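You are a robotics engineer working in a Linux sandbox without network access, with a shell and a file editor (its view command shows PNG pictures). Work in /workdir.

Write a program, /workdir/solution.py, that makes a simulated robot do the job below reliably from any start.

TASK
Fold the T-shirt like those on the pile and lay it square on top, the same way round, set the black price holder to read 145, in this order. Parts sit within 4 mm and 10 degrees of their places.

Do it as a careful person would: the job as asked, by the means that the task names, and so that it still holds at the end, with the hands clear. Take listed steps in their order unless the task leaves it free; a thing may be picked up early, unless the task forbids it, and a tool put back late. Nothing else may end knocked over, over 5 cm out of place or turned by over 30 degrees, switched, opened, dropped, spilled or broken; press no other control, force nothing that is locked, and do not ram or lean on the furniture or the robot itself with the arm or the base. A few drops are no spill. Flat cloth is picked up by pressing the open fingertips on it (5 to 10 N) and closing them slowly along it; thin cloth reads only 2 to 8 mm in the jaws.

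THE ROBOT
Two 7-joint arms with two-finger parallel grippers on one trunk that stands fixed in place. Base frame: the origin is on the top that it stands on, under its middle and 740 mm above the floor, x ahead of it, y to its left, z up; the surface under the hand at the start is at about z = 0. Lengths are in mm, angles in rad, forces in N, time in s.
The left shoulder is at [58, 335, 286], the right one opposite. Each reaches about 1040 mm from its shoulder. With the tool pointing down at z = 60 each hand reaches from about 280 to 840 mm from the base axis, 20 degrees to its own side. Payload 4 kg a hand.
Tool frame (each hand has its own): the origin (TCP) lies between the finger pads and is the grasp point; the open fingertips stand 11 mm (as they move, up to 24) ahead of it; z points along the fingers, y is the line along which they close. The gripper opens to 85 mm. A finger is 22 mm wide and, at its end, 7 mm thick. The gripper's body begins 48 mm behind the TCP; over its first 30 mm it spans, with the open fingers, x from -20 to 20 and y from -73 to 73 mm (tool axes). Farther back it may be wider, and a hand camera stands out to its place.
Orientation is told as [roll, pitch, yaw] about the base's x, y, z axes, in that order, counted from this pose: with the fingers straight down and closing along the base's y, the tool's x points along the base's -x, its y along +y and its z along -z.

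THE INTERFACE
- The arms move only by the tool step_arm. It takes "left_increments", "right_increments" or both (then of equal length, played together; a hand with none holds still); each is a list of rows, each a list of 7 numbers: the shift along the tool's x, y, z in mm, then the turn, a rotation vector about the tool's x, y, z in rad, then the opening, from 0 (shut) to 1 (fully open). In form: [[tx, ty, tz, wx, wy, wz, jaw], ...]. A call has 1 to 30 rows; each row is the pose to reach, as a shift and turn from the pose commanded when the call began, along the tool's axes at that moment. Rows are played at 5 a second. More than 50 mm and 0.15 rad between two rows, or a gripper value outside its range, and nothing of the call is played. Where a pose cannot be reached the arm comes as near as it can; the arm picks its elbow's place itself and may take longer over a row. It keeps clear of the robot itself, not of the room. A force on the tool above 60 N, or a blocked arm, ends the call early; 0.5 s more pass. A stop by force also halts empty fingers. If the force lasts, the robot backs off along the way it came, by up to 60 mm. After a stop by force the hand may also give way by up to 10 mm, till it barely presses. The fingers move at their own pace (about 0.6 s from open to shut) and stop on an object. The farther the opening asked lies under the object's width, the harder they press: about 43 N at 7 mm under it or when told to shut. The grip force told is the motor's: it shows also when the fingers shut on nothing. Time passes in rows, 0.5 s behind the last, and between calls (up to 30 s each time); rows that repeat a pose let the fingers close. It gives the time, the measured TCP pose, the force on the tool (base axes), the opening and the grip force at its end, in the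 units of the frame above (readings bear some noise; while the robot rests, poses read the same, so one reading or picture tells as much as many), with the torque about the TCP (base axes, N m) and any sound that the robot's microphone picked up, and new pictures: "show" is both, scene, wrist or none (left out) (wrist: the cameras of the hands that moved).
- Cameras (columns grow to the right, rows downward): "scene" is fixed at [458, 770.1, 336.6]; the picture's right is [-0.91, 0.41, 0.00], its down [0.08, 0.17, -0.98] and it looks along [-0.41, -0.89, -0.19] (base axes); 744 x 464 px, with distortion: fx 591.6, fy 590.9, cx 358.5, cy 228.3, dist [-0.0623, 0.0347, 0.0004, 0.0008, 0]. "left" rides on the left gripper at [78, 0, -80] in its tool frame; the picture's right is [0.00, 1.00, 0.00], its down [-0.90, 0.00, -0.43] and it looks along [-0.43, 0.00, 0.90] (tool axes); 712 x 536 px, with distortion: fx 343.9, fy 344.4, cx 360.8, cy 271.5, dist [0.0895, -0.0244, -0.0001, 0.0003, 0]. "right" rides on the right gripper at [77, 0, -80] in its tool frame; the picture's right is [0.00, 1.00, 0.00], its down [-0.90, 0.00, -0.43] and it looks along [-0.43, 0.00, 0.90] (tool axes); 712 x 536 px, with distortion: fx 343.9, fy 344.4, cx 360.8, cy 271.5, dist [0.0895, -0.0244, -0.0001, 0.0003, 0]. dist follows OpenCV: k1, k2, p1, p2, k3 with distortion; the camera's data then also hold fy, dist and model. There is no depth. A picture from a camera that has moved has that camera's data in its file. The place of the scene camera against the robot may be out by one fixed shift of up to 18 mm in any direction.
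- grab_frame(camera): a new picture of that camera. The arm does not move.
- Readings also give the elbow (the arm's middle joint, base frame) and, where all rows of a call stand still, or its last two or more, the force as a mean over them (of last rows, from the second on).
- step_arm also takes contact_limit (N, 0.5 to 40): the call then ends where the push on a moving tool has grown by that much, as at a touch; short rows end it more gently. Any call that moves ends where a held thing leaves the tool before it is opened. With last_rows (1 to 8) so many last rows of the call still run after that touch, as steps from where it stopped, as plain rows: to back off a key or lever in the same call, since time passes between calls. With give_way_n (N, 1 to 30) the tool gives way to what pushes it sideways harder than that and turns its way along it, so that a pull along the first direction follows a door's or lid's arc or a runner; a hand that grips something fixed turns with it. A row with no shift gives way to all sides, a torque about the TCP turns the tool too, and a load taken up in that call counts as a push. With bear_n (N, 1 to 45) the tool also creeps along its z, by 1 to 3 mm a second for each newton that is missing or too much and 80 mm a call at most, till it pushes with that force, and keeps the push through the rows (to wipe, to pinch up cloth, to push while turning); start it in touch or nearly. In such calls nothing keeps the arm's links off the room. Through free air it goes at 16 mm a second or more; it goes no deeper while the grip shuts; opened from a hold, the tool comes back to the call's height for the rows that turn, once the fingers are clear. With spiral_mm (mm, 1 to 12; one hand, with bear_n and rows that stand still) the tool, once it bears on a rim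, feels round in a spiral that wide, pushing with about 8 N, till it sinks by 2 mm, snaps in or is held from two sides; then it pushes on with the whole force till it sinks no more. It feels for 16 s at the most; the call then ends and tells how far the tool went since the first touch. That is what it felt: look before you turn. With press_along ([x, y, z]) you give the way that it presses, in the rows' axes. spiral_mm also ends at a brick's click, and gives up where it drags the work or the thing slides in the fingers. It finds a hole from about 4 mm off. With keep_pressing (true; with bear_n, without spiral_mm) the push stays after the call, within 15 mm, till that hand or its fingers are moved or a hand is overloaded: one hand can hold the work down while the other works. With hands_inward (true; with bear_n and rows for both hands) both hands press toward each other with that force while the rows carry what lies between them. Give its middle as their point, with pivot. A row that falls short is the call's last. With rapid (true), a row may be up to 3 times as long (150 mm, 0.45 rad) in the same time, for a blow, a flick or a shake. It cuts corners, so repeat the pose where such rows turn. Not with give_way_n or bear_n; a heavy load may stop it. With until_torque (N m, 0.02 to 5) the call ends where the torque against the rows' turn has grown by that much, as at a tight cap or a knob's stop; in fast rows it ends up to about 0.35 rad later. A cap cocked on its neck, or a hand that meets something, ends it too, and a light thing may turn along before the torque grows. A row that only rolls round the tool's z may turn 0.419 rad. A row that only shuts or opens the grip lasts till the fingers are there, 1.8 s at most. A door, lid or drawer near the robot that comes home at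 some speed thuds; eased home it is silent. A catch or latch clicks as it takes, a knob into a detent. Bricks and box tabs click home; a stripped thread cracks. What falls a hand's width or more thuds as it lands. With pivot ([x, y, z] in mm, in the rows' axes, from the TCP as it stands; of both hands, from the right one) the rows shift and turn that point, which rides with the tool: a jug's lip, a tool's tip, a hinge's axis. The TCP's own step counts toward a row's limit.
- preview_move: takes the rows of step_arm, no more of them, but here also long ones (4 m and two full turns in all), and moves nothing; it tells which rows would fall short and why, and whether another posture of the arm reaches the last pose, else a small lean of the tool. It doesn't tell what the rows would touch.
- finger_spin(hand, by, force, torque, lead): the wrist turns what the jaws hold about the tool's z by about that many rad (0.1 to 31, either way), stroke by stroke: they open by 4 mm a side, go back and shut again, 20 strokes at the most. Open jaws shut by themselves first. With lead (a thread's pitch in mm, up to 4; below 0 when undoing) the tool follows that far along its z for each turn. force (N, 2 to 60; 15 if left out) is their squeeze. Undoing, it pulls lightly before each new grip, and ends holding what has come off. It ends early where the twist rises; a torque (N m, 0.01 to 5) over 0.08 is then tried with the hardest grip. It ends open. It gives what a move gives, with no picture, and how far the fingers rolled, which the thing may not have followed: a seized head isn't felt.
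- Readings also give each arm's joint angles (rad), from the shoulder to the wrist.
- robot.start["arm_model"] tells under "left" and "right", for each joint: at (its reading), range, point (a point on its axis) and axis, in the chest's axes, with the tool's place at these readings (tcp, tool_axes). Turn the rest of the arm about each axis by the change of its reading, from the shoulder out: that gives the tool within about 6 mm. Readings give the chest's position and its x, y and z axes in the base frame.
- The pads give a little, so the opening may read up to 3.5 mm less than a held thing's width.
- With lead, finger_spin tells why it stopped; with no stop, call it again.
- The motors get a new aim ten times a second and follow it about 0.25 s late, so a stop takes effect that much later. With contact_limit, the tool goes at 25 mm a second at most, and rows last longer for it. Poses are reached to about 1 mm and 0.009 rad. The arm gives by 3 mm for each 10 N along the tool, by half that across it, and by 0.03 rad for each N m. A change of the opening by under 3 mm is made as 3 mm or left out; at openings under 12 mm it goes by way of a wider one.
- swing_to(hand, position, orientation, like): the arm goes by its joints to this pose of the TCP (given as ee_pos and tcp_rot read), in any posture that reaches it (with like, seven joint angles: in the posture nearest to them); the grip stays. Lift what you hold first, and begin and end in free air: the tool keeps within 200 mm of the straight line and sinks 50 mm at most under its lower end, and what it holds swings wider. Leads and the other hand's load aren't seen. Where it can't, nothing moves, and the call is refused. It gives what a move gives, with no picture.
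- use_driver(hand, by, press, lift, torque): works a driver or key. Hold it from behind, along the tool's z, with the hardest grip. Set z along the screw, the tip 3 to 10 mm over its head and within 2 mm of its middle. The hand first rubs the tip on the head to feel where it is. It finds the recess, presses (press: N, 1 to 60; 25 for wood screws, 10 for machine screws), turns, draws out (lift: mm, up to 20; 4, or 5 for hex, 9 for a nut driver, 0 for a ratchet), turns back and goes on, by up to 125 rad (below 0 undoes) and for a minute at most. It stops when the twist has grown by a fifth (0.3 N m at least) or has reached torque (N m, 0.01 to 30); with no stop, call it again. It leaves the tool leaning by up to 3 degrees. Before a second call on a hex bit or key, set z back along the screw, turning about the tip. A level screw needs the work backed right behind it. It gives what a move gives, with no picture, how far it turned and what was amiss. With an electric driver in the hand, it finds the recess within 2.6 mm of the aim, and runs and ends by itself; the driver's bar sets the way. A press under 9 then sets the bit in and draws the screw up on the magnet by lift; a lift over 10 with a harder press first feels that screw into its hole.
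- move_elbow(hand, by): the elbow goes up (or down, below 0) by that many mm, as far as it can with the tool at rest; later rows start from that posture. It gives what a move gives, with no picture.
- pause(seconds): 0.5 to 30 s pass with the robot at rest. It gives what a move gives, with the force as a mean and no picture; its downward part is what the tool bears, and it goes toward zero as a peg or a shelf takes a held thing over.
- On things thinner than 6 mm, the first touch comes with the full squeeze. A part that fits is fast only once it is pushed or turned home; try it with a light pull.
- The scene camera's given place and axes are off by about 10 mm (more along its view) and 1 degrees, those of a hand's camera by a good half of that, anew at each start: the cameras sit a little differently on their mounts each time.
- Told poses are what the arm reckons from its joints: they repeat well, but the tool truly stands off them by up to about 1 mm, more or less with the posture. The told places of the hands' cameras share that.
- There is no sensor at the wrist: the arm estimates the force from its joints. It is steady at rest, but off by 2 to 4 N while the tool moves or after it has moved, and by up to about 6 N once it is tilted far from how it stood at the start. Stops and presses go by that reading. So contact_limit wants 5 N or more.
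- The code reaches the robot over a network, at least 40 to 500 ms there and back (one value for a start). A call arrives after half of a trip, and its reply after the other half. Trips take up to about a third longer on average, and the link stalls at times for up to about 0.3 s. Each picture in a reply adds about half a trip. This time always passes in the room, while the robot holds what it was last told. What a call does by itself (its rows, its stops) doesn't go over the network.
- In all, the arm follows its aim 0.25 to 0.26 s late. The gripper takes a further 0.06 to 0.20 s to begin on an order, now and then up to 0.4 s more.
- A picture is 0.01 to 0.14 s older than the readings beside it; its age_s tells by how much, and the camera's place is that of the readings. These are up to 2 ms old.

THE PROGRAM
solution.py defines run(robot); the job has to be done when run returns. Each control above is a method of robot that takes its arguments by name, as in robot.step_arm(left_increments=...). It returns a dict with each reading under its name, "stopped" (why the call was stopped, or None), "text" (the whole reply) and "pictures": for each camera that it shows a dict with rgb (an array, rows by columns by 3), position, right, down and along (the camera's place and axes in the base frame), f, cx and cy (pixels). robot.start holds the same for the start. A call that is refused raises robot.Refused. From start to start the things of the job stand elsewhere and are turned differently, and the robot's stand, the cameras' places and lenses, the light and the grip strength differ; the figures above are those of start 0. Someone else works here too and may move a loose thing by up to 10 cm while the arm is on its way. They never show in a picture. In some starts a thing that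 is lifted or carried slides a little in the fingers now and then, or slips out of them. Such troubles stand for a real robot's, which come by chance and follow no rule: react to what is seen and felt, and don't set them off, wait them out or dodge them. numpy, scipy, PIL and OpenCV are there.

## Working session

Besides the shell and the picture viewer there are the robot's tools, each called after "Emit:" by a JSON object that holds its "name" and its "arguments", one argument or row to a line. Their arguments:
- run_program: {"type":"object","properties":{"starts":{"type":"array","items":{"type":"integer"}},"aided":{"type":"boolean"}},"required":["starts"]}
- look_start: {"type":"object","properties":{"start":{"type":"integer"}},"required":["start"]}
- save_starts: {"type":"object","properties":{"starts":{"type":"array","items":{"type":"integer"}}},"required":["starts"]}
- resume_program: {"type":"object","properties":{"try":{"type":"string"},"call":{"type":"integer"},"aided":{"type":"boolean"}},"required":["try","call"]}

Start 0 reads:
clock: 0.0
left_ee_pos: [475.9, 263.6, 279.9]
left_tcp_rot: [0.0, 0.0, 0.002]
left_contact_force: [0.0, 0.0, 0.0]
left_moment: [0.0, 0.0, 0.0]
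left_finger_gap: 85.1
left_grasp_force: 0.0
left_joint angles: [-0.412, 0.408, -0.822, 1.574, 0.307, 1.292, 2.686]
left_elbow: [206.0, 401.9, 674.0]
right_ee_pos: [364.3, -94.8, 357.5]
right_tcp_rot: [0.0, 0.0, 0.0]
right_contact_force: [0.0, 0.0, 0.0]
right_moment: [0.0, 0.0, 0.0]
right_finger_gap: 85.1
right_grasp_force: 0.1
right_joint angles: [0.367, 0.192, -0.358, 1.496, 0.066, 1.466, 2.416]
right_elbow: [135.0, -307.1, 698.9]
chest position: [-0.0, 0.1, 285.7]
chest axes: [[1.0, 0.0, 0.0], [0.0, 1.0, 0.0], [0.0, 0.0, 1.0]]
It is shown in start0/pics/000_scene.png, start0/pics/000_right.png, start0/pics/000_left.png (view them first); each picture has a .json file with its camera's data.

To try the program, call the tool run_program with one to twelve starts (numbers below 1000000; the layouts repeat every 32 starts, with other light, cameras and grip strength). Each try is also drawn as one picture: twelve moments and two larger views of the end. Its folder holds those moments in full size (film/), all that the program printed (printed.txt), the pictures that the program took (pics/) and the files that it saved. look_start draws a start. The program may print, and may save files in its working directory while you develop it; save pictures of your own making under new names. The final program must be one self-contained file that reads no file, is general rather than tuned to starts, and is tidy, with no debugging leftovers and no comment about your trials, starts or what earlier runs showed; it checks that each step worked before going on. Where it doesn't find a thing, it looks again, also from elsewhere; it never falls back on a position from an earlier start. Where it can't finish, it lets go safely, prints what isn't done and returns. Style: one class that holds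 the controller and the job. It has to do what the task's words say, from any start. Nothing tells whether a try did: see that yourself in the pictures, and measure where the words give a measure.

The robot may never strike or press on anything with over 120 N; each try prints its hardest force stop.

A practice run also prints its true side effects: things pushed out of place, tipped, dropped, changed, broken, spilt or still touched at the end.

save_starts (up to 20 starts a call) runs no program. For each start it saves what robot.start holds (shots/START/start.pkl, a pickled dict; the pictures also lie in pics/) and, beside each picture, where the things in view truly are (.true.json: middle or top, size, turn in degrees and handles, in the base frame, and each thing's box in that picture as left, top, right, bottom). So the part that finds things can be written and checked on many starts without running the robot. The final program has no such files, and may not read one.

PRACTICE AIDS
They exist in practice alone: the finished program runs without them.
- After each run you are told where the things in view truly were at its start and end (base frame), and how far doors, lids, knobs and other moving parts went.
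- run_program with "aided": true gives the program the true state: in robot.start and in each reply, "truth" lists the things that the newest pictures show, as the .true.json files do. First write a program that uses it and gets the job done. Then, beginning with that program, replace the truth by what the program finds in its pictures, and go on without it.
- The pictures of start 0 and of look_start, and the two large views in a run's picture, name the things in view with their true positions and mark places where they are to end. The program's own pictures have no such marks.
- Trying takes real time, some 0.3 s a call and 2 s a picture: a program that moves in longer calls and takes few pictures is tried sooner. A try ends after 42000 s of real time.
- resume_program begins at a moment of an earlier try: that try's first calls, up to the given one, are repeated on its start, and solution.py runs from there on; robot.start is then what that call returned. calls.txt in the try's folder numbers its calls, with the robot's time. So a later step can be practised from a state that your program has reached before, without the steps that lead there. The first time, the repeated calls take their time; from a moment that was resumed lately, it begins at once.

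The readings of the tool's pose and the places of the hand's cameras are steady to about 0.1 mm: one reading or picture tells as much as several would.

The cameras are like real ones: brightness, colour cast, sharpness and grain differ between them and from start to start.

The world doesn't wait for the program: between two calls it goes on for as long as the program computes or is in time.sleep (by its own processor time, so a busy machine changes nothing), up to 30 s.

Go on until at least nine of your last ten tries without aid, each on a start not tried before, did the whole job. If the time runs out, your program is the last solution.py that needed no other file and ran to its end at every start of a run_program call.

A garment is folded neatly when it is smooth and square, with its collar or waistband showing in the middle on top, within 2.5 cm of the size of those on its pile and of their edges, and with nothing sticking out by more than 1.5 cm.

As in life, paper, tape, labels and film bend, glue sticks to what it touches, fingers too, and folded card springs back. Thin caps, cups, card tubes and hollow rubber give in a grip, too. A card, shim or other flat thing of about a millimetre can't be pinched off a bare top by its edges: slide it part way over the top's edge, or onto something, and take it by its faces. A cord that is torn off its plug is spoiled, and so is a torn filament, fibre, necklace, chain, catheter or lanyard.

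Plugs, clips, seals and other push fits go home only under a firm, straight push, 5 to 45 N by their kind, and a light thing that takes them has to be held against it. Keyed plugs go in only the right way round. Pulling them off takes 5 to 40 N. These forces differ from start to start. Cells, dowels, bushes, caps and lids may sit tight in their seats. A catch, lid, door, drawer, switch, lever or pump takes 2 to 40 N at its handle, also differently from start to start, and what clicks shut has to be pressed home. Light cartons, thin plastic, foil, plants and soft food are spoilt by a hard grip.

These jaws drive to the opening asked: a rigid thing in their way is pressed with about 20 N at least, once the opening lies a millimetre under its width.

```bash
cd /workdir; ls -laR . | head -50; cat start0/pics/*.json; nproc; free -g; python3 -c "import cv2, numpy, scipy; print(cv2.__version__, numpy.__version__, scipy.__version__)"; pip list 2>/dev/null
```

```text
.:
total 16
drwxr-xr-x  4 agent agent 4096 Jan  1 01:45 .
drwxr-xr-x 22 root  root  4096 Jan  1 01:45 ..
drwxr-xr-x  2 agent agent 4096 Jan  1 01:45 pics
drwxr-xr-x  3 agent agent 4096 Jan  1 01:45 start0

./pics:
total 8
drwxr-xr-x 2 agent agent 4096 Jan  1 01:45 .
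drwxr-xr-x 4 agent agent 4096 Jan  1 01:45 ..

./start0:
total 12
drwxr-xr-x 3 agent agent 4096 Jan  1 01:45 .
drwxr-xr-x 4 agent agent 4096 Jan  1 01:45 ..
drwxr-xr-x 2 agent agent 4096 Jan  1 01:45 pics

./start0/pics:
total 1484
drwxr-xr-x 2 agent agent   4096 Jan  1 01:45 .
drwxr-xr-x 3 agent agent   4096 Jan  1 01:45 ..
-rw-r--r-- 1 agent agent    273 Jan  1  1970 000_left.json
-rw-r--r-- 1 agent agent 510407 Jan  1  1970 000_left.png
-rw-r--r-- 1 agent agent    270 Jan  1  1970 000_right.json
-rw-r--r-- 1 agent agent 479975 Jan  1  1970 000_right.png
-rw-r--r-- 1 agent agent    272 Jan  1  1970 000_scene.json
-rw-r--r-- 1 agent agent 499855 Jan  1  1970 000_scene.png
{"position": [397.9, 263.9, 358.4], "right": [-0.0012, 1.0, -0.0008], "down": [0.9029, 0.0014, 0.4299], "along": [0.4299, -0.0002, -0.9029], "f": 343.9, "cx": 360.8, "cy": 271.5, "fy": 344.4, "dist": [0.0895, -0.0244, -0.0001, 0.0003, 0], "model": "radial", "age_s": 0.044}{"position": [287.7, -95.6, 438.4], "right": [0.0003, 1.0, 0.0006], "down": [0.9028, -0.0006, 0.4301], "along": [0.4301, 0.0004, -0.9028], "f": 343.9, "cx": 360.8, "cy": 271.5, "fy": 344.4, "dist": [0.0895, -0.0244, -0.0001, 0.0003, 0], "model": "radial", "age_s": 0.04}{"position": [458.0, 770.1, 336.6], "right": [-0.9107, 0.413, 0.0], "down": [0.0773, 0.1704, -0.9823], "along": [-0.4057, -0.8947, -0.1871], "f": 591.6, "cx": 358.5, "cy": 228.3, "fy": 590.9, "dist": [-0.0623, 0.0347, 0.0004, 0.0008, 0], "model": "radial", "age_s": 0.077}2
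               total        used        free      shared  buff/cache   available
Mem:               3           0           3           0           0           3
Swap:              0           0           0
4.12.0 2.3.5 1.16.1
```

View /workdir/start0/pics/000_scene.png

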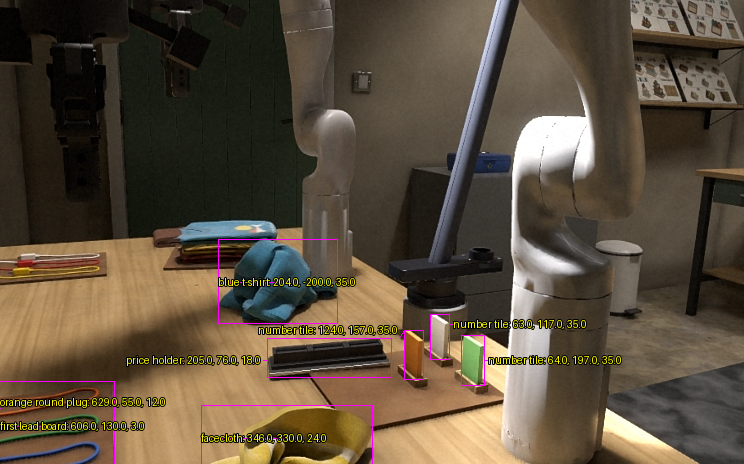

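View /workdir/start0/pics/000_right.png

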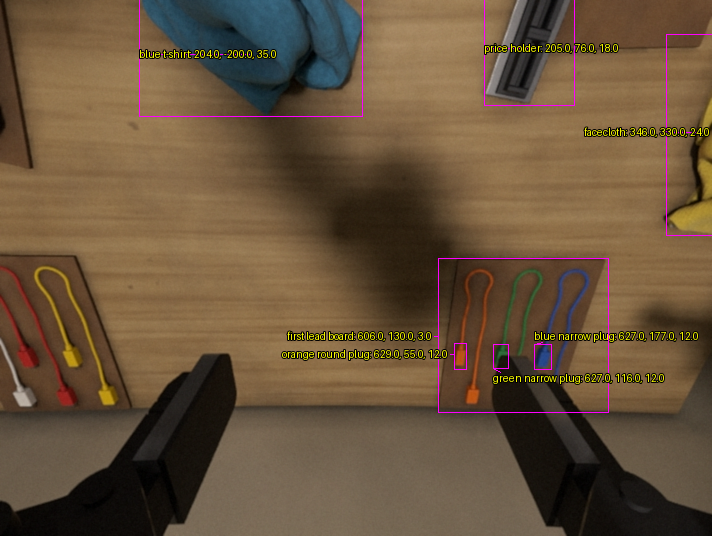

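View /workdir/start0/pics/000_left.png

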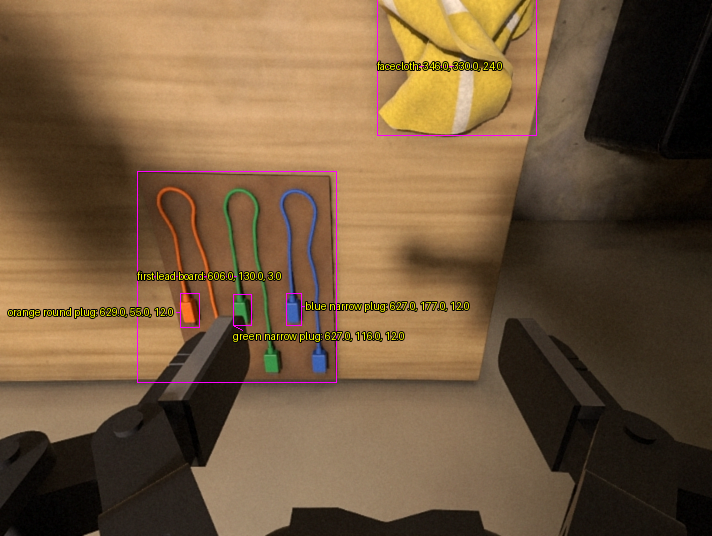

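Emit:
{"name": "save_starts", "arguments": {
  "starts": [0,1,2,3,4,5,6,7,8,9,10,11,12,13,14,15]
}}

```text
shots/0: start.pkl, pics/000_scene.true.json, pics/000_right.true.json, pics/000_left.true.json
shots/1: start.pkl, pics/000_scene.true.json, pics/000_right.true.json, pics/000_left.true.json
shots/2: start.pkl, pics/000_scene.true.json, pics/000_right.true.json, pics/000_left.true.json
shots/3: start.pkl, pics/000_scene.true.json, pics/000_right.true.json, pics/000_left.true.json
shots/4: start.pkl, pics/000_scene.true.json, pics/000_right.true.json, pics/000_left.true.json
shots/5: start.pkl, pics/000_scene.true.json, pics/000_right.true.json, pics/000_left.true.json
shots/6: start.pkl, pics/000_scene.true.json, pics/000_right.true.json, pics/000_left.true.json
shots/7: start.pkl, pics/000_scene.true.json, pics/000_right.true.json, pics/000_left.true.json
shots/8: start.pkl, pics/000_scene.true.json, pics/000_right.true.json, pics/000_left.true.json
shots/9: start.pkl, pics/000_scene.true.json, pics/000_right.true.json, pics/000_left.true.json
shots/10: start.pkl, pics/000_scene.true.json, pics/000_right.true.json, pics/000_left.true.json
shots/11: start.pkl, pics/000_scene.true.json, pics/000_right.true.json, pics/000_left.true.json
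shots/12: start.pkl, pics/000_scene.true.json, pics/000_right.true.json, pics/000_left.true.json
shots/13: start.pkl, pics/000_scene.true.json, pics/000_right.true.json, pics/000_left.true.json
shots/14: start.pkl, pics/000_scene.true.json, pics/000_right.true.json, pics/000_left.true.json
shots/15: start.pkl, pics/000_scene.true.json, pics/000_right.true.json, pics/000_left.true.json
```

Emit:
{"name": "look_start", "arguments": {
  "start": 1
}}

```text
clock: 0.0
left_ee_pos: [458.3, -36.7, 374.6]
left_tcp_rot: [0.0, 0.0, 0.0]
left_contact_force: [0.0, 0.0, 0.0]
left_moment: [0.0, 0.0, 0.0]
left_finger_gap: 85.1
left_grasp_force: 0.1
left_joint angles: [0.841, 0.579, 0.229, 0.85, -0.126, 1.723, 2.473]
left_elbow: [218.0, 161.0, 637.1]
right_ee_pos: [411.7, -604.8, 275.7]
right_tcp_rot: [0.001, 0.002, 0.002]
right_contact_force: [0.0, 0.0, 0.0]
right_moment: [0.0, 0.0, 0.0]
right_finger_gap: 85.1
right_grasp_force: 0.1
right_joint angles: [-0.473, 0.36, 0.276, 1.527, -0.101, 1.272, -2.379]
right_elbow: [189.8, -402.9, 679.0]
chest position: [-0.2, 0.1, 285.6]
chest axes: [[1.0, -0.0004, 0.0], [0.0004, 1.0, 0.0], [0.0, 0.0, 1.0]]
pictures: runs/002_start1/pics/000_scene.png, runs/002_start1/pics/000_right.png, runs/002_start1/pics/000_left.png
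```

```bash
cd /workdir; for c in scene right left; do cat shots/0/pics/000_$c.true.json; echo; done; python3 -c "
import pickle
s=pickle.load(open('shots/0/start.pkl','rb'))
for k,v in s.items():
    if k!='pictures': print(k, v)
print({k:(v if k!='rgb' else v.shape) for k,v in s['pictures']['left'].items()})
"; ls shots/0/pics
```

```text
{"time_s": 0.0, "things": [{"name": "blue t-shirt", "centre": [204.0, -200.0, 35.0], "corners": [[213.0, -96.0, 7.0], [84.0, -206.0, 11.0], [175.0, -306.0, 2.0], [297.0, -201.0, 7.0]], "top_z": 117.0, "own_corners": [[248.0, -207.0, 1.0], [198.0, -227.0, 2.0], [88.0, -209.0, 1.0], [244.0, -142.0, 1.0]], "lies_open": 0.18, "neck": [175.0, -199.0, 56.0], "box": [218, 239, 337, 323]}, {"name": "price holder", "centre": [205.0, 76.0, 18.0], "size": [156.0, 50.0, 26.0], "yaw": 169.0, "tilt": 1, "foot_top_z": [3.0, 33.0], "box": [267, 338, 391, 377]}, {"name": "number tile", "centre": [63.0, 117.0, 35.0], "size": [36.0, 6.0, 58.0], "yaw": -91.0, "tilt": 0, "foot_top_z": [6.0, 64.0], "box": [430, 314, 449, 359]}, {"name": "number tile", "centre": [124.0, 157.0, 35.0], "size": [36.0, 6.0, 58.0], "yaw": -91.0, "tilt": 0, "foot_top_z": [6.0, 64.0], "box": [404, 330, 423, 379]}, {"name": "number tile", "centre": [64.0, 197.0, 35.0], "size": [36.0, 6.0, 58.0], "yaw": -91.0, "tilt": 0, "foot_top_z": [6.0, 64.0], "box": [461, 335, 484, 385]}, {"name": "facecloth", "centre": [346.0, 330.0, 24.0], "corners": [[414.0, 380.0, 9.0], [286.0, 390.0, 30.0], [230.0, 263.0, 13.0], [420.0, 281.0, 7.0]], "top_z": 76.0, "own_corners": [[325.0, 398.0, 18.0], [381.0, 343.0, 3.0], [414.0, 380.0, 9.0], [230.0, 263.0, 13.0]], "lies_open": 0.21, "box": [201, 405, 372, 471]}, {"name": "blue narrow plug", "centre": [627.0, 177.0, 12.0], "size": [14.0, 12.0, 42.0], "yaw":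 -90.0, "tilt": 90, "foot_top_z": [6.0, 18.0]}, {"name": "first lead board", "centre": [606.0, 130.0, 3.0], "size": [190.0, 270.0, 6.0], "yaw": -90.0, "tilt": 0, "foot_top_z": [0.0, 6.0], "box": [-27, 381, 114, 469]}, {"name": "green narrow plug", "centre": [627.0, 116.0, 12.0], "size": [14.0, 12.0, 42.0], "yaw": -90.0, "tilt": 90, "foot_top_z": [6.0, 18.0]}, {"name": "orange round plug", "centre": [629.0, 55.0, 12.0], "size": [13.0, 12.0, 46.0], "yaw": -90.0, "tilt": 90, "foot_top_z": [6.0, 18.0], "box": [-27, 400, -20, 408]}]}
{"time_s": 0.0, "things": [{"name": "blue t-shirt", "centre": [204.0, -200.0, 35.0], "corners": [[213.0, -96.0, 7.0], [84.0, -206.0, 11.0], [175.0, -306.0, 2.0], [297.0, -201.0, 7.0]], "top_z": 117.0, "own_corners": [[248.0, -207.0, 1.0], [198.0, -227.0, 2.0], [88.0, -209.0, 1.0], [244.0, -142.0, 1.0]], "lies_open": 0.18, "neck": [175.0, -199.0, 56.0], "box": [139, -7, 362, 116]}, {"name": "price holder", "centre": [205.0, 76.0, 18.0], "size": [156.0, 50.0, 26.0], "yaw": 169.0, "tilt": 1, "foot_top_z": [3.0, 33.0], "box": [484, -7, 574, 105]}, {"name": "number tile", "centre": [63.0, 117.0, 35.0], "size": [36.0, 6.0, 58.0], "yaw": -91.0, "tilt": 0, "foot_top_z": [6.0, 64.0]}, {"name": "number tile", "centre": [124.0, 157.0, 35.0], "size": [36.0, 6.0, 58.0], "yaw": -91.0, "tilt": 0, "foot_top_z": [6.0, 64.0]}, {"name": "number tile", "centre": [64.0, 197.0, 35.0], "size": [36.0, 6.0, 58.0], "yaw": -91.0, "tilt": 0, "foot_top_z": [6.0, 64.0]}, {"name": "facecloth", "centre": [346.0, 330.0, 24.0], "corners": [[414.0, 380.0, 9.0], [286.0, 390.0, 30.0], [230.0, 263.0, 13.0], [420.0, 281.0, 7.0]], "top_z": 76.0, "own_corners": [[325.0, 398.0, 18.0], [381.0, 343.0, 3.0], [414.0, 380.0, 9.0], [230.0, 263.0, 13.0]], "lies_open": 0.21, "box": [666, 34, 734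, 235]}, {"name": "blue narrow plug", "centre": [627.0, 177.0, 12.0], "size": [14.0, 12.0, 42.0], "yaw": -90.0, "tilt": 90, "foot_top_z": [6.0, 18.0], "box": [534, 344, 551, 369]}, {"name": "first lead board", "centre": [606.0, 130.0, 3.0], "size": [190.0, 270.0, 6.0], "yaw": -90.0, "tilt": 0, "foot_top_z": [0.0, 6.0], "box": [438, 258, 608, 412]}, {"name": "green narrow plug", "centre": [627.0, 116.0, 12.0], "size": [14.0, 12.0, 42.0], "yaw": -90.0, "tilt": 90, "foot_top_z": [6.0, 18.0], "box": [493, 344, 508, 368]}, {"name": "orange round plug", "centre": [629.0, 55.0, 12.0], "size": [13.0, 12.0, 46.0], "yaw": -90.0, "tilt": 90, "foot_top_z": [6.0, 18.0], "box": [454, 343, 466, 369]}]}
{"time_s": 0.0, "things": [{"name": "blue t-shirt", "centre": [204.0, -200.0, 35.0], "corners": [[213.0, -96.0, 7.0], [84.0, -206.0, 11.0], [175.0, -306.0, 2.0], [297.0, -201.0, 7.0]], "top_z": 117.0, "own_corners": [[248.0, -207.0, 1.0], [198.0, -227.0, 2.0], [88.0, -209.0, 1.0], [244.0, -142.0, 1.0]], "lies_open": 0.18, "neck": [175.0, -199.0, 56.0]}, {"name": "price holder", "centre": [205.0, 76.0, 18.0], "size": [156.0, 50.0, 26.0], "yaw": 169.0, "tilt": 1, "foot_top_z": [3.0, 33.0]}, {"name": "number tile", "centre": [63.0, 117.0, 35.0], "size": [36.0, 6.0, 58.0], "yaw": -91.0, "tilt": 0, "foot_top_z": [6.0, 64.0]}, {"name": "number tile", "centre": [124.0, 157.0, 35.0], "size": [36.0, 6.0, 58.0], "yaw": -91.0, "tilt": 0, "foot_top_z": [6.0, 64.0]}, {"name": "number tile", "centre": [64.0, 197.0, 35.0], "size": [36.0, 6.0, 58.0], "yaw": -91.0, "tilt": 0, "foot_top_z": [6.0, 64.0]}, {"name": "facecloth", "centre": [346.0, 330.0, 24.0], "corners": [[414.0, 380.0, 9.0], [286.0, 390.0, 30.0], [230.0, 263.0, 13.0], [420.0, 281.0, 7.0]], "top_z": 76.0, "own_corners": [[325.0, 398.0, 18.0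], [381.0, 343.0, 3.0], [414.0, 380.0, 9.0], [230.0, 263.0, 13.0]], "lies_open": 0.21, "box": [377, -6, 536, 135]}, {"name": "blue narrow plug", "centre": [627.0, 177.0, 12.0], "size": [14.0, 12.0, 42.0], "yaw": -90.0, "tilt": 90, "foot_top_z": [6.0, 18.0], "box": [286, 293, 301, 325]}, {"name": "first lead board", "centre": [606.0, 130.0, 3.0], "size": [190.0, 270.0, 6.0], "yaw": -90.0, "tilt": 0, "foot_top_z": [0.0, 6.0], "box": [137, 171, 336, 382]}, {"name": "green narrow plug", "centre": [627.0, 116.0, 12.0], "size": [14.0, 12.0, 42.0], "yaw": -90.0, "tilt": 90, "foot_top_z": [6.0, 18.0], "box": [233, 294, 251, 325]}, {"name": "orange round plug", "centre": [629.0, 55.0, 12.0], "size": [13.0, 12.0, 46.0], "yaw": -90.0, "tilt": 90, "foot_top_z": [6.0, 18.0], "box": [180, 293, 199, 327]}]}
stopped None
text clock: 0.0
left_ee_pos: [475.9, 263.6, 279.9]
left_tcp_rot: [0.0, 0.0, 0.002]
left_contact_force: [0.0, 0.0, 0.0]
left_moment: [0.0, 0.0, 0.0]
left_finger_gap: 85.1
left_grasp_force: 0.0
left_joint angles: [-0.412, 0.408, -0.822, 1.574, 0.307, 1.292, 2.686]
left_elbow: [206.0, 401.9, 674.0]
right_ee_pos: [364.3, -94.8, 357.5]
right_tcp_rot: [0.0, 0.0, 0.0]
right_contact_force: [0.0, 0.0, 0.0]
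right_moment: [0.0, 0.0, 0.0]
right_finger_gap: 85.1
right_grasp_force: 0.1
right_joint angles: [0.367, 0.192, -0.358, 1.496, 0.066, 1.466, 2.416]
right_elbow: [135.0, -307.1, 698.9]
chest position: [-0.0, 0.1, 285.7]
chest axes: [[1.0, 0.0, 0.0], [0.0, 1.0, 0.0], [0.0, 0.0, 1.0]]
clock 0.0
left_ee_pos [475.9, 263.6, 279.9]
left_tcp_rot [0.0, 0.0, 0.002]
left_contact_force [0.0, 0.0, 0.0]
left_moment [0.0, 0.0, 0.0]
left_finger_gap 85.1
left_grasp_force 0.0
left_joint angles [-0.412, 0.408, -0.822, 1.574, 0.307, 1.292, 2.686]
left_elbow [206.0, 401.9, 674.0]
right_ee_pos [364.3, -94.8, 357.5]
right_tcp_rot [0.0, 0.0, 0.0]
right_contact_force [0.0, 0.0, 0.0]
right_moment [0.0, 0.0, 0.0]
right_finger_gap 85.1
right_grasp_force 0.1
right_joint angles [0.367, 0.192, -0.358, 1.496, 0.066, 1.466, 2.416]
right_elbow [135.0, -307.1, 698.9]
chest position [-0.0, 0.1, 285.7]
chest axes [[1.0, 0.0, 0.0], [0.0, 1.0, 0.0], [0.0, 0.0, 1.0]]
arm_model {'left': {'at': [-0.41277, 0.40911, -0.82275, 1.57516, 0.30753, 1.29224, 2.68676], 'range': [[-3.05433, 3.05433], [-2.19911, 2.19911], [-3.05433, 3.05433], [0.03491, 2.53073], [-3.05433, 3.05433], [-2.04204, 2.04204], [-3.05433, 3.05433]], 'point': [[60.0, 330.0, -128.3], [57.8, 334.9, 0.0], [132.0, 374.3, 193.1], [206.4, 402.2, 387.9], [384.4, 308.6, 332.6], [475.8, 263.8, 303.5], [475.8, 263.5, 136.0]], 'axis': [[0.0, 0.0, -1.0], [-0.4011, 0.916, 0.0], [0.3644, 0.1596, 0.9175], [0.3432, 0.8929, -0.2916], [0.8641, -0.4218, -0.2745], [0.4385, 0.8987, -0.0005], [0.0002, -0.0007, -1.0]], 'slides': [False, False, False, False, False, False, False], 'tcp': [475.8, 263.4, -6.0], 'tool_axes': [[-1.0, -0.001, -0.0002], [-0.001, 1.0, -0.0007], [0.0002, -0.0007, -1.0]]}, 'right': {'at': [0.36669, 0.19146, -0.35797, 1.49557, 0.06702, 1.46625, 2.41536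], 'range': [[-3.05433, 3.05433], [-2.19911, 2.19911], [-3.05433, 3.05433], [0.03491, 2.53073], [-3.05433, 3.05433], [-2.04204, 2.04204], [-3.05433, 3.05433]], 'point': [[60.0, -330.0, -128.3], [61.9, -335.0, 0.0], [101.6, -326.6, 206.6], [134.7, -307.5, 413.5], [285.6, -165.1, 392.3], [364.3, -95.1, 381.3], [364.2, -94.9, 213.9]], 'axis': [[0.0, 0.0, 1.0], [-0.3586, 0.9335, 0.0], [-0.1776, -0.0682, -0.9817], [-0.657, 0.751, 0.0667], [-0.744, -0.6601, 0.1039], [-0.6637, 0.748, 0.0001], [-0.0003, -0.0004, 1.0]], 'slides': [False, False, False, False, False, False, False], 'tcp': [364.3, -94.8, 71.8], 'tool_axes': [[-1.0, 0.0004, -0.0003], [0.0004, 1.0, 0.0004], [0.0003, 0.0004, -1.0]]}}
{'position': array([397.9, 263.9, 358.4]), 'right': array([-1.2e-03,  1.0e+00, -8.0e-04]), 'down': array([0.9029, 0.0014, 0.4299]), 'along': array([ 4.299e-01, -2.000e-04, -9.029e-01]), 'f': 343.9, 'cx': 360.8, 'cy': 271.5, 'fy': 344.4, 'dist': array([ 0.0895, -0.0244, -0.0001,  0.0003,  0.    ]), 'model': 'radial', 'age_s': 0.044, 'rgb': (536, 712, 3)}
000_left.json
000_left.png
000_left.true.json
000_right.json
000_right.png
000_right.true.json
000_scene.json
000_scene.png
000_scene.true.json
```

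```bash
cd /workdir; mkdir -p view; cat > tools_mont.py <<'E'
import sys, cv2, numpy as np
def mont(files, out, cols=3, w=None):
    ims=[cv2.imread(f) if isinstance(f,str) else f for f in files]
    if w: ims=[cv2.resize(i,(w,int(i.shape[0]*w/i.shape[1])),interpolation=cv2.INTER_AREA) for i in ims]
    H=max(i.shape[0] for i in ims); W=max(i.shape[1] for i in ims)
    rows=(len(ims)+cols-1)//cols
    M=np.zeros((rows*H,cols*W,3),np.uint8)
    for k,i in enumerate(ims):
        M[k//cols*H:k//cols*H+i.shape[0],k%cols*W:k%cols*W+i.shape[1]]=i
    cv2.imwrite(out,M)
if __name__=='__main__':
    mont(sys.argv[4:],sys.argv[1],int(sys.argv[2]),int(sys.argv[3]) or None)
E
python3 tools_mont.py view/a.jpg 3 0 $(for s in 1 2 3; do for c in scene right left; do echo shots/$s/pics/000_$c.png; done; done)
python3 tools_mont.py view/b.jpg 3 660 $(for s in 4 5 6 7 8 9 10 11 12 13 14 15; do for c in scene; do echo shots/$s/pics/000_$c.png; done; done)
```

```text
(no output)
```

View /workdir/view/a.jpg

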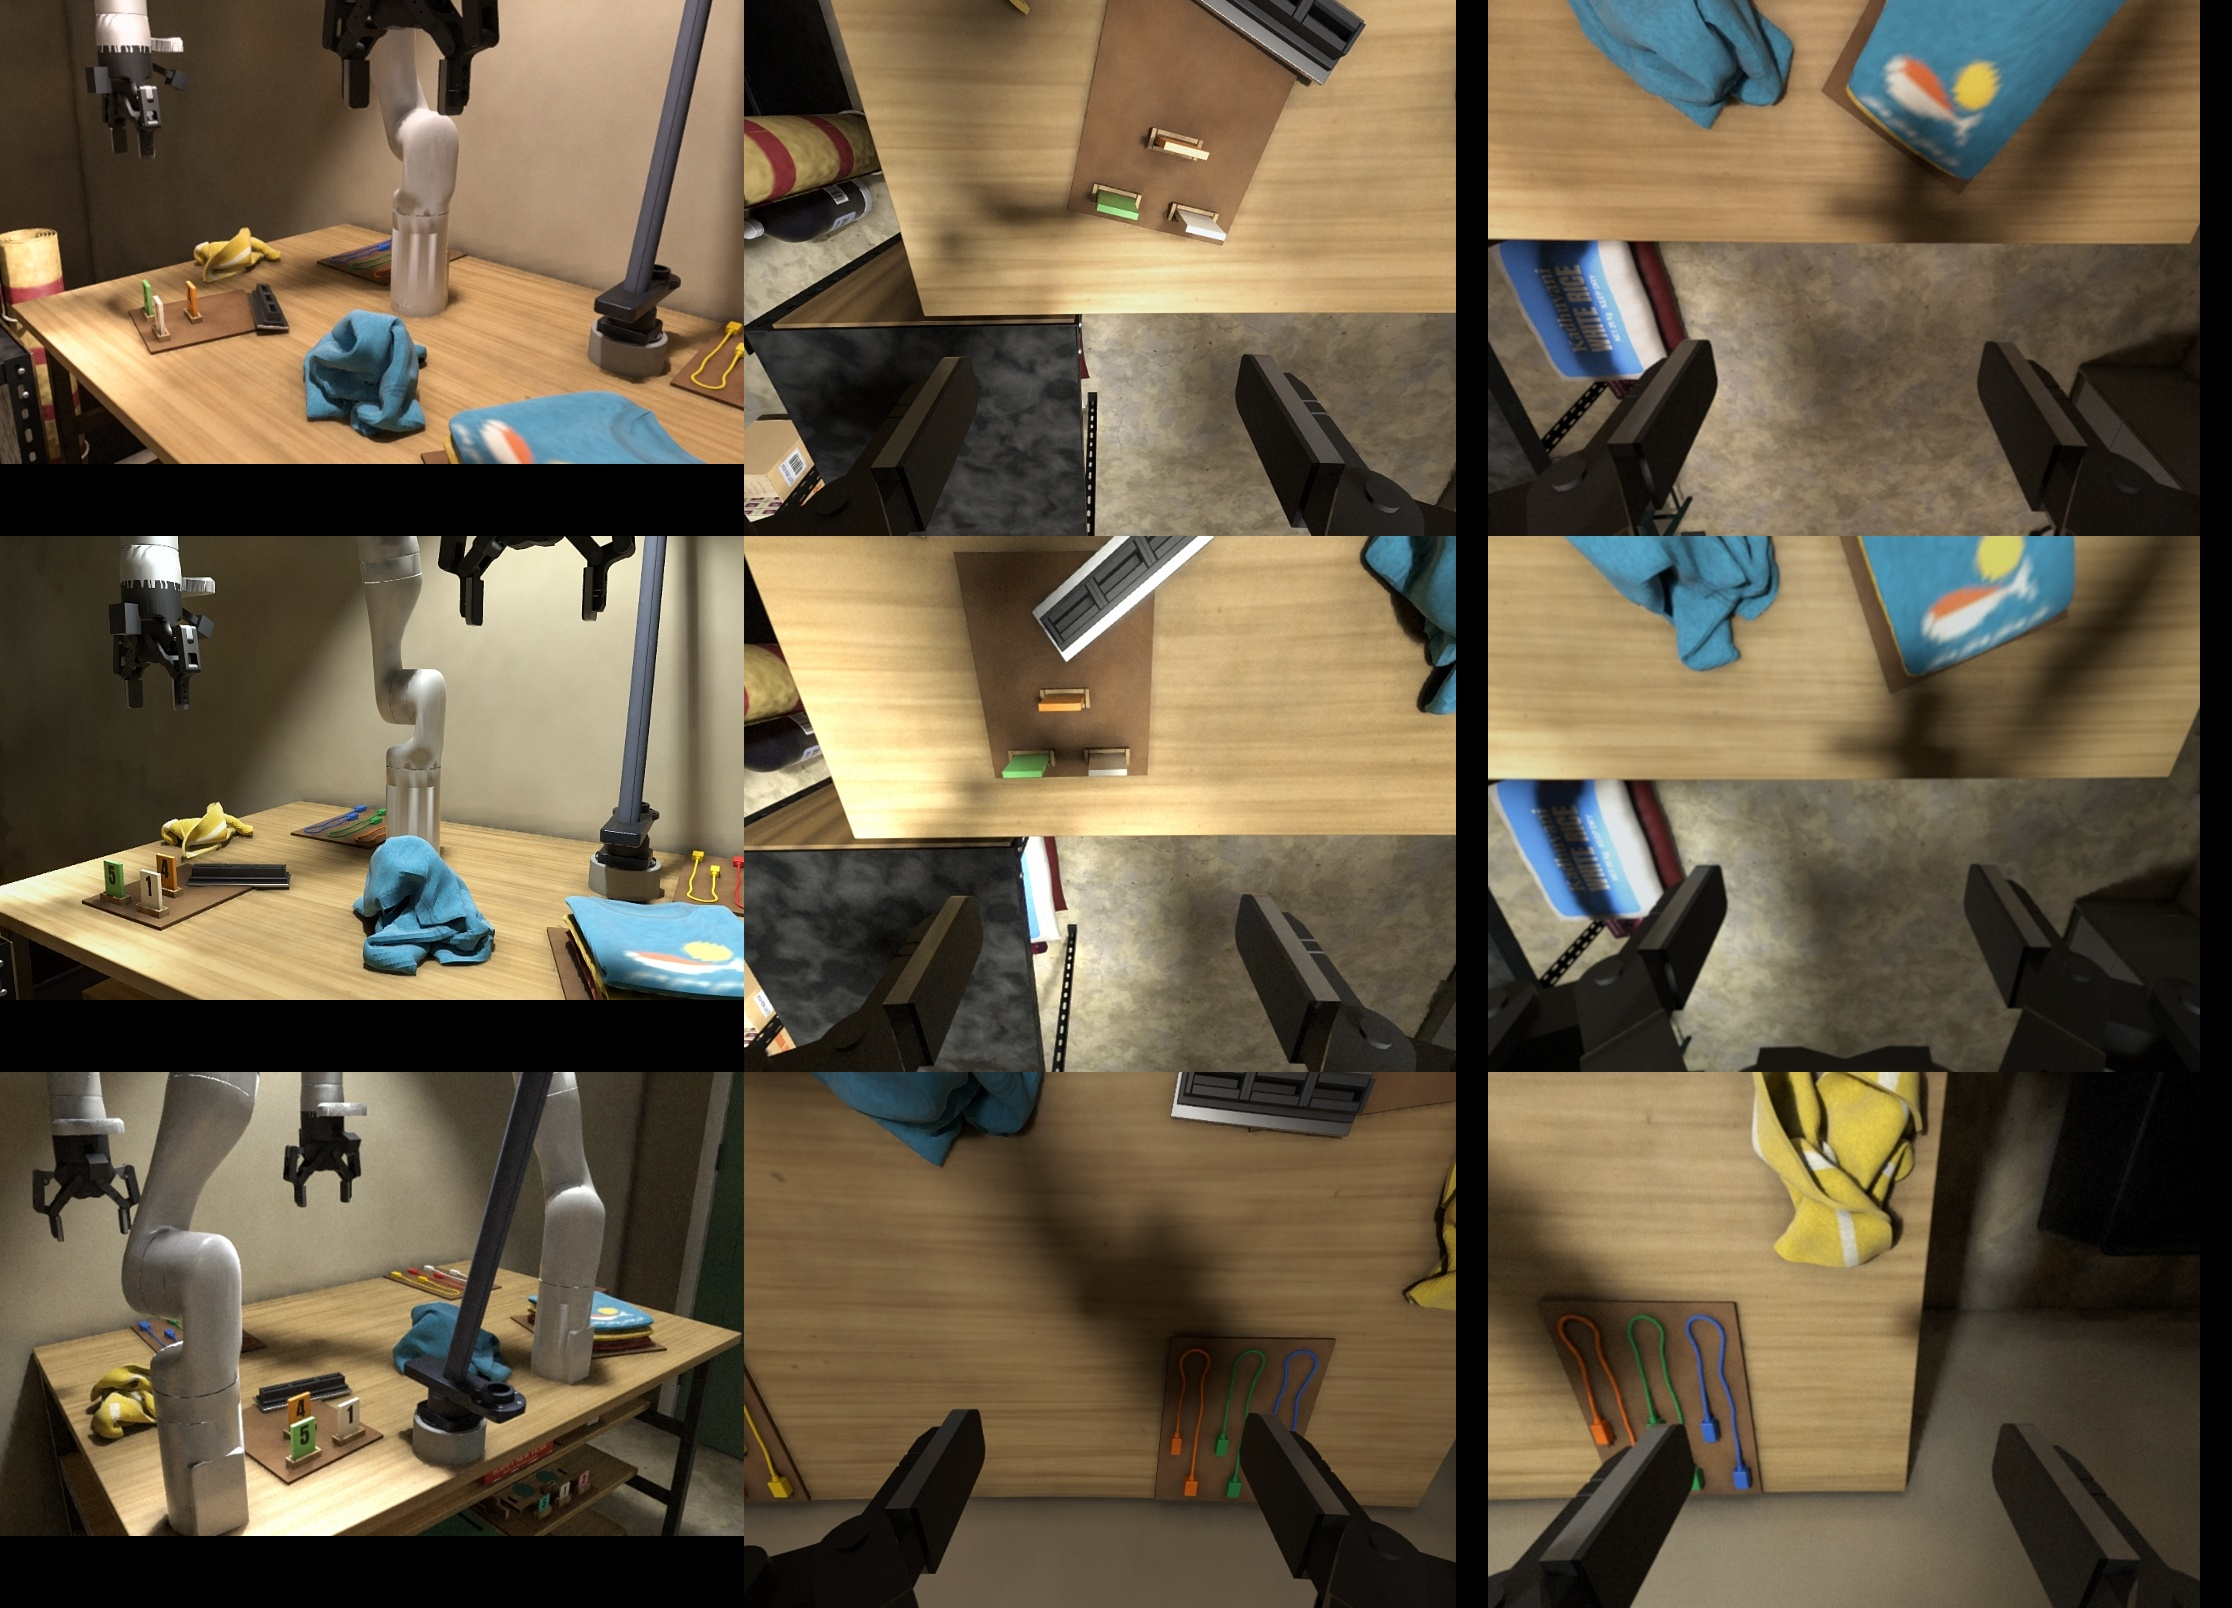

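View /workdir/view/b.jpg

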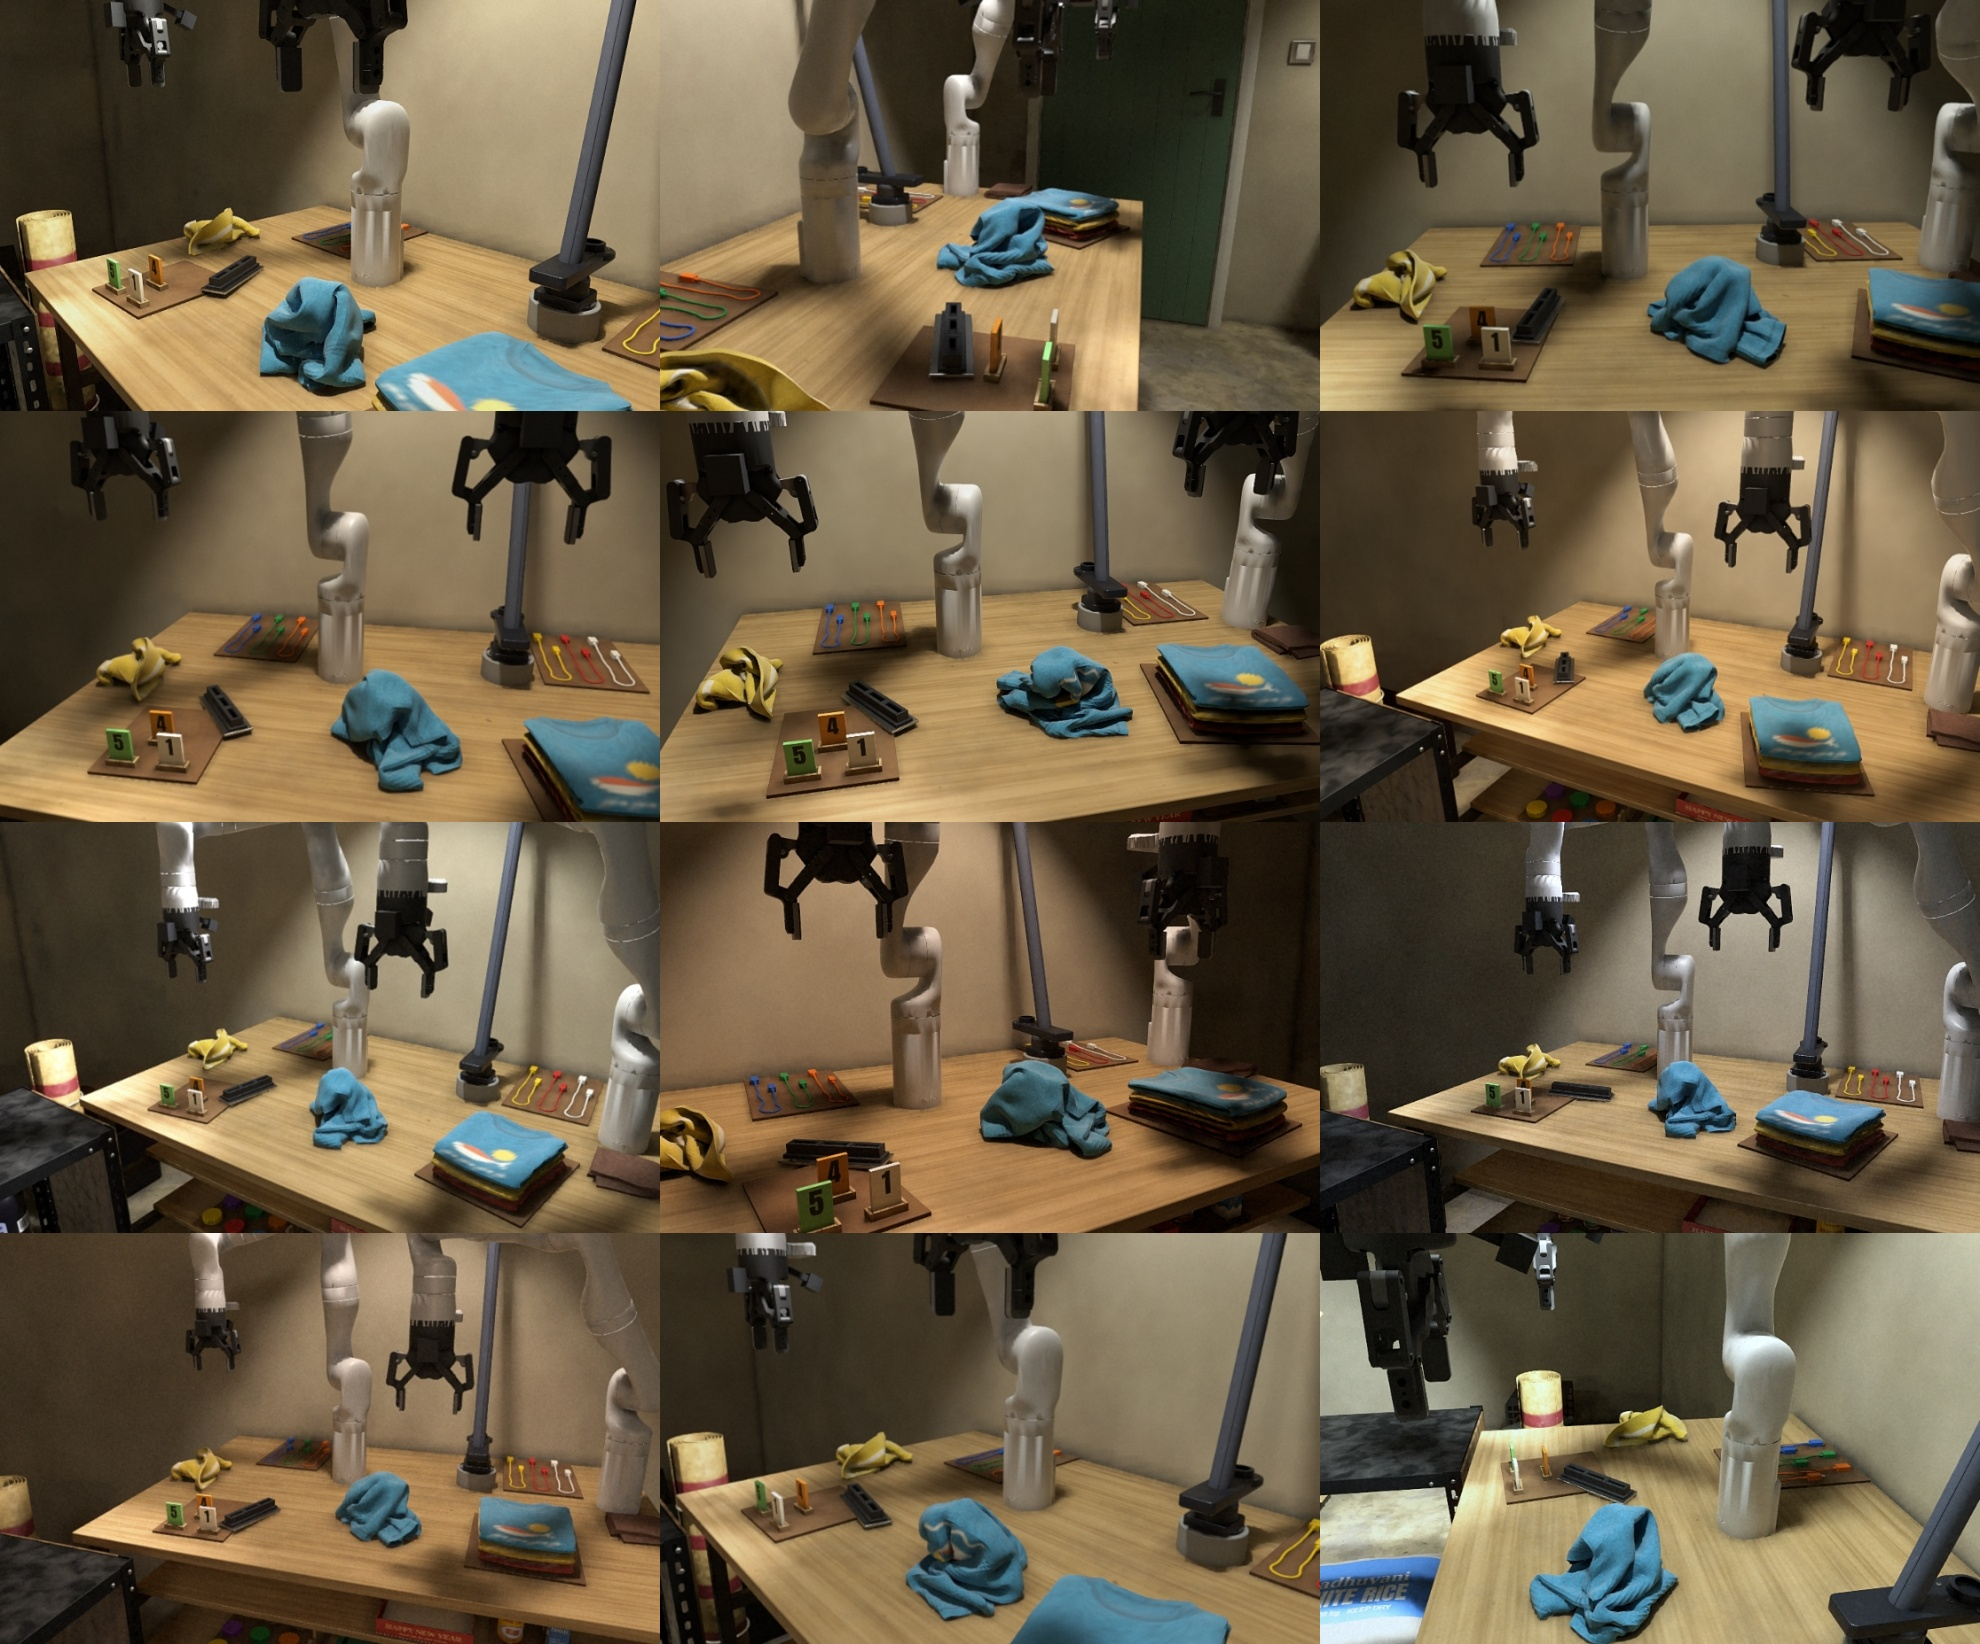

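Emit:
{"name": "save_starts", "arguments": {
  "starts": [16,17,18,19,20,21,22,23,24,25,26,27,28,29,30,31]
}}

```text
shots/16: start.pkl, pics/000_scene.true.json, pics/000_right.true.json, pics/000_left.true.json
shots/17: start.pkl, pics/000_scene.true.json, pics/000_right.true.json, pics/000_left.true.json
shots/18: start.pkl, pics/000_scene.true.json, pics/000_right.true.json, pics/000_left.true.json
shots/19: start.pkl, pics/000_scene.true.json, pics/000_right.true.json, pics/000_left.true.json
shots/20: start.pkl, pics/000_scene.true.json, pics/000_right.true.json, pics/000_left.true.json
shots/21: start.pkl, pics/000_scene.true.json, pics/000_right.true.json, pics/000_left.true.json
shots/22: start.pkl, pics/000_scene.true.json, pics/000_right.true.json, pics/000_left.true.json
shots/23: start.pkl, pics/000_scene.true.json, pics/000_right.true.json, pics/000_left.true.json
shots/24: start.pkl, pics/000_scene.true.json, pics/000_right.true.json, pics/000_left.true.json
shots/25: start.pkl, pics/000_scene.true.json, pics/000_right.true.json, pics/000_left.true.json
shots/26: start.pkl, pics/000_scene.true.json, pics/000_right.true.json, pics/000_left.true.json
shots/27: start.pkl, pics/000_scene.true.json, pics/000_right.true.json, pics/000_left.true.json
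shots/28: start.pkl, pics/000_scene.true.json, pics/000_right.true.json, pics/000_left.true.json
shots/29: start.pkl, pics/000_scene.true.json, pics/000_right.true.json, pics/000_left.true.json
shots/30: start.pkl, pics/000_scene.true.json, pics/000_right.true.json, pics/000_left.true.json
shots/31: start.pkl, pics/000_scene.true.json, pics/000_right.true.json, pics/000_left.true.json
```

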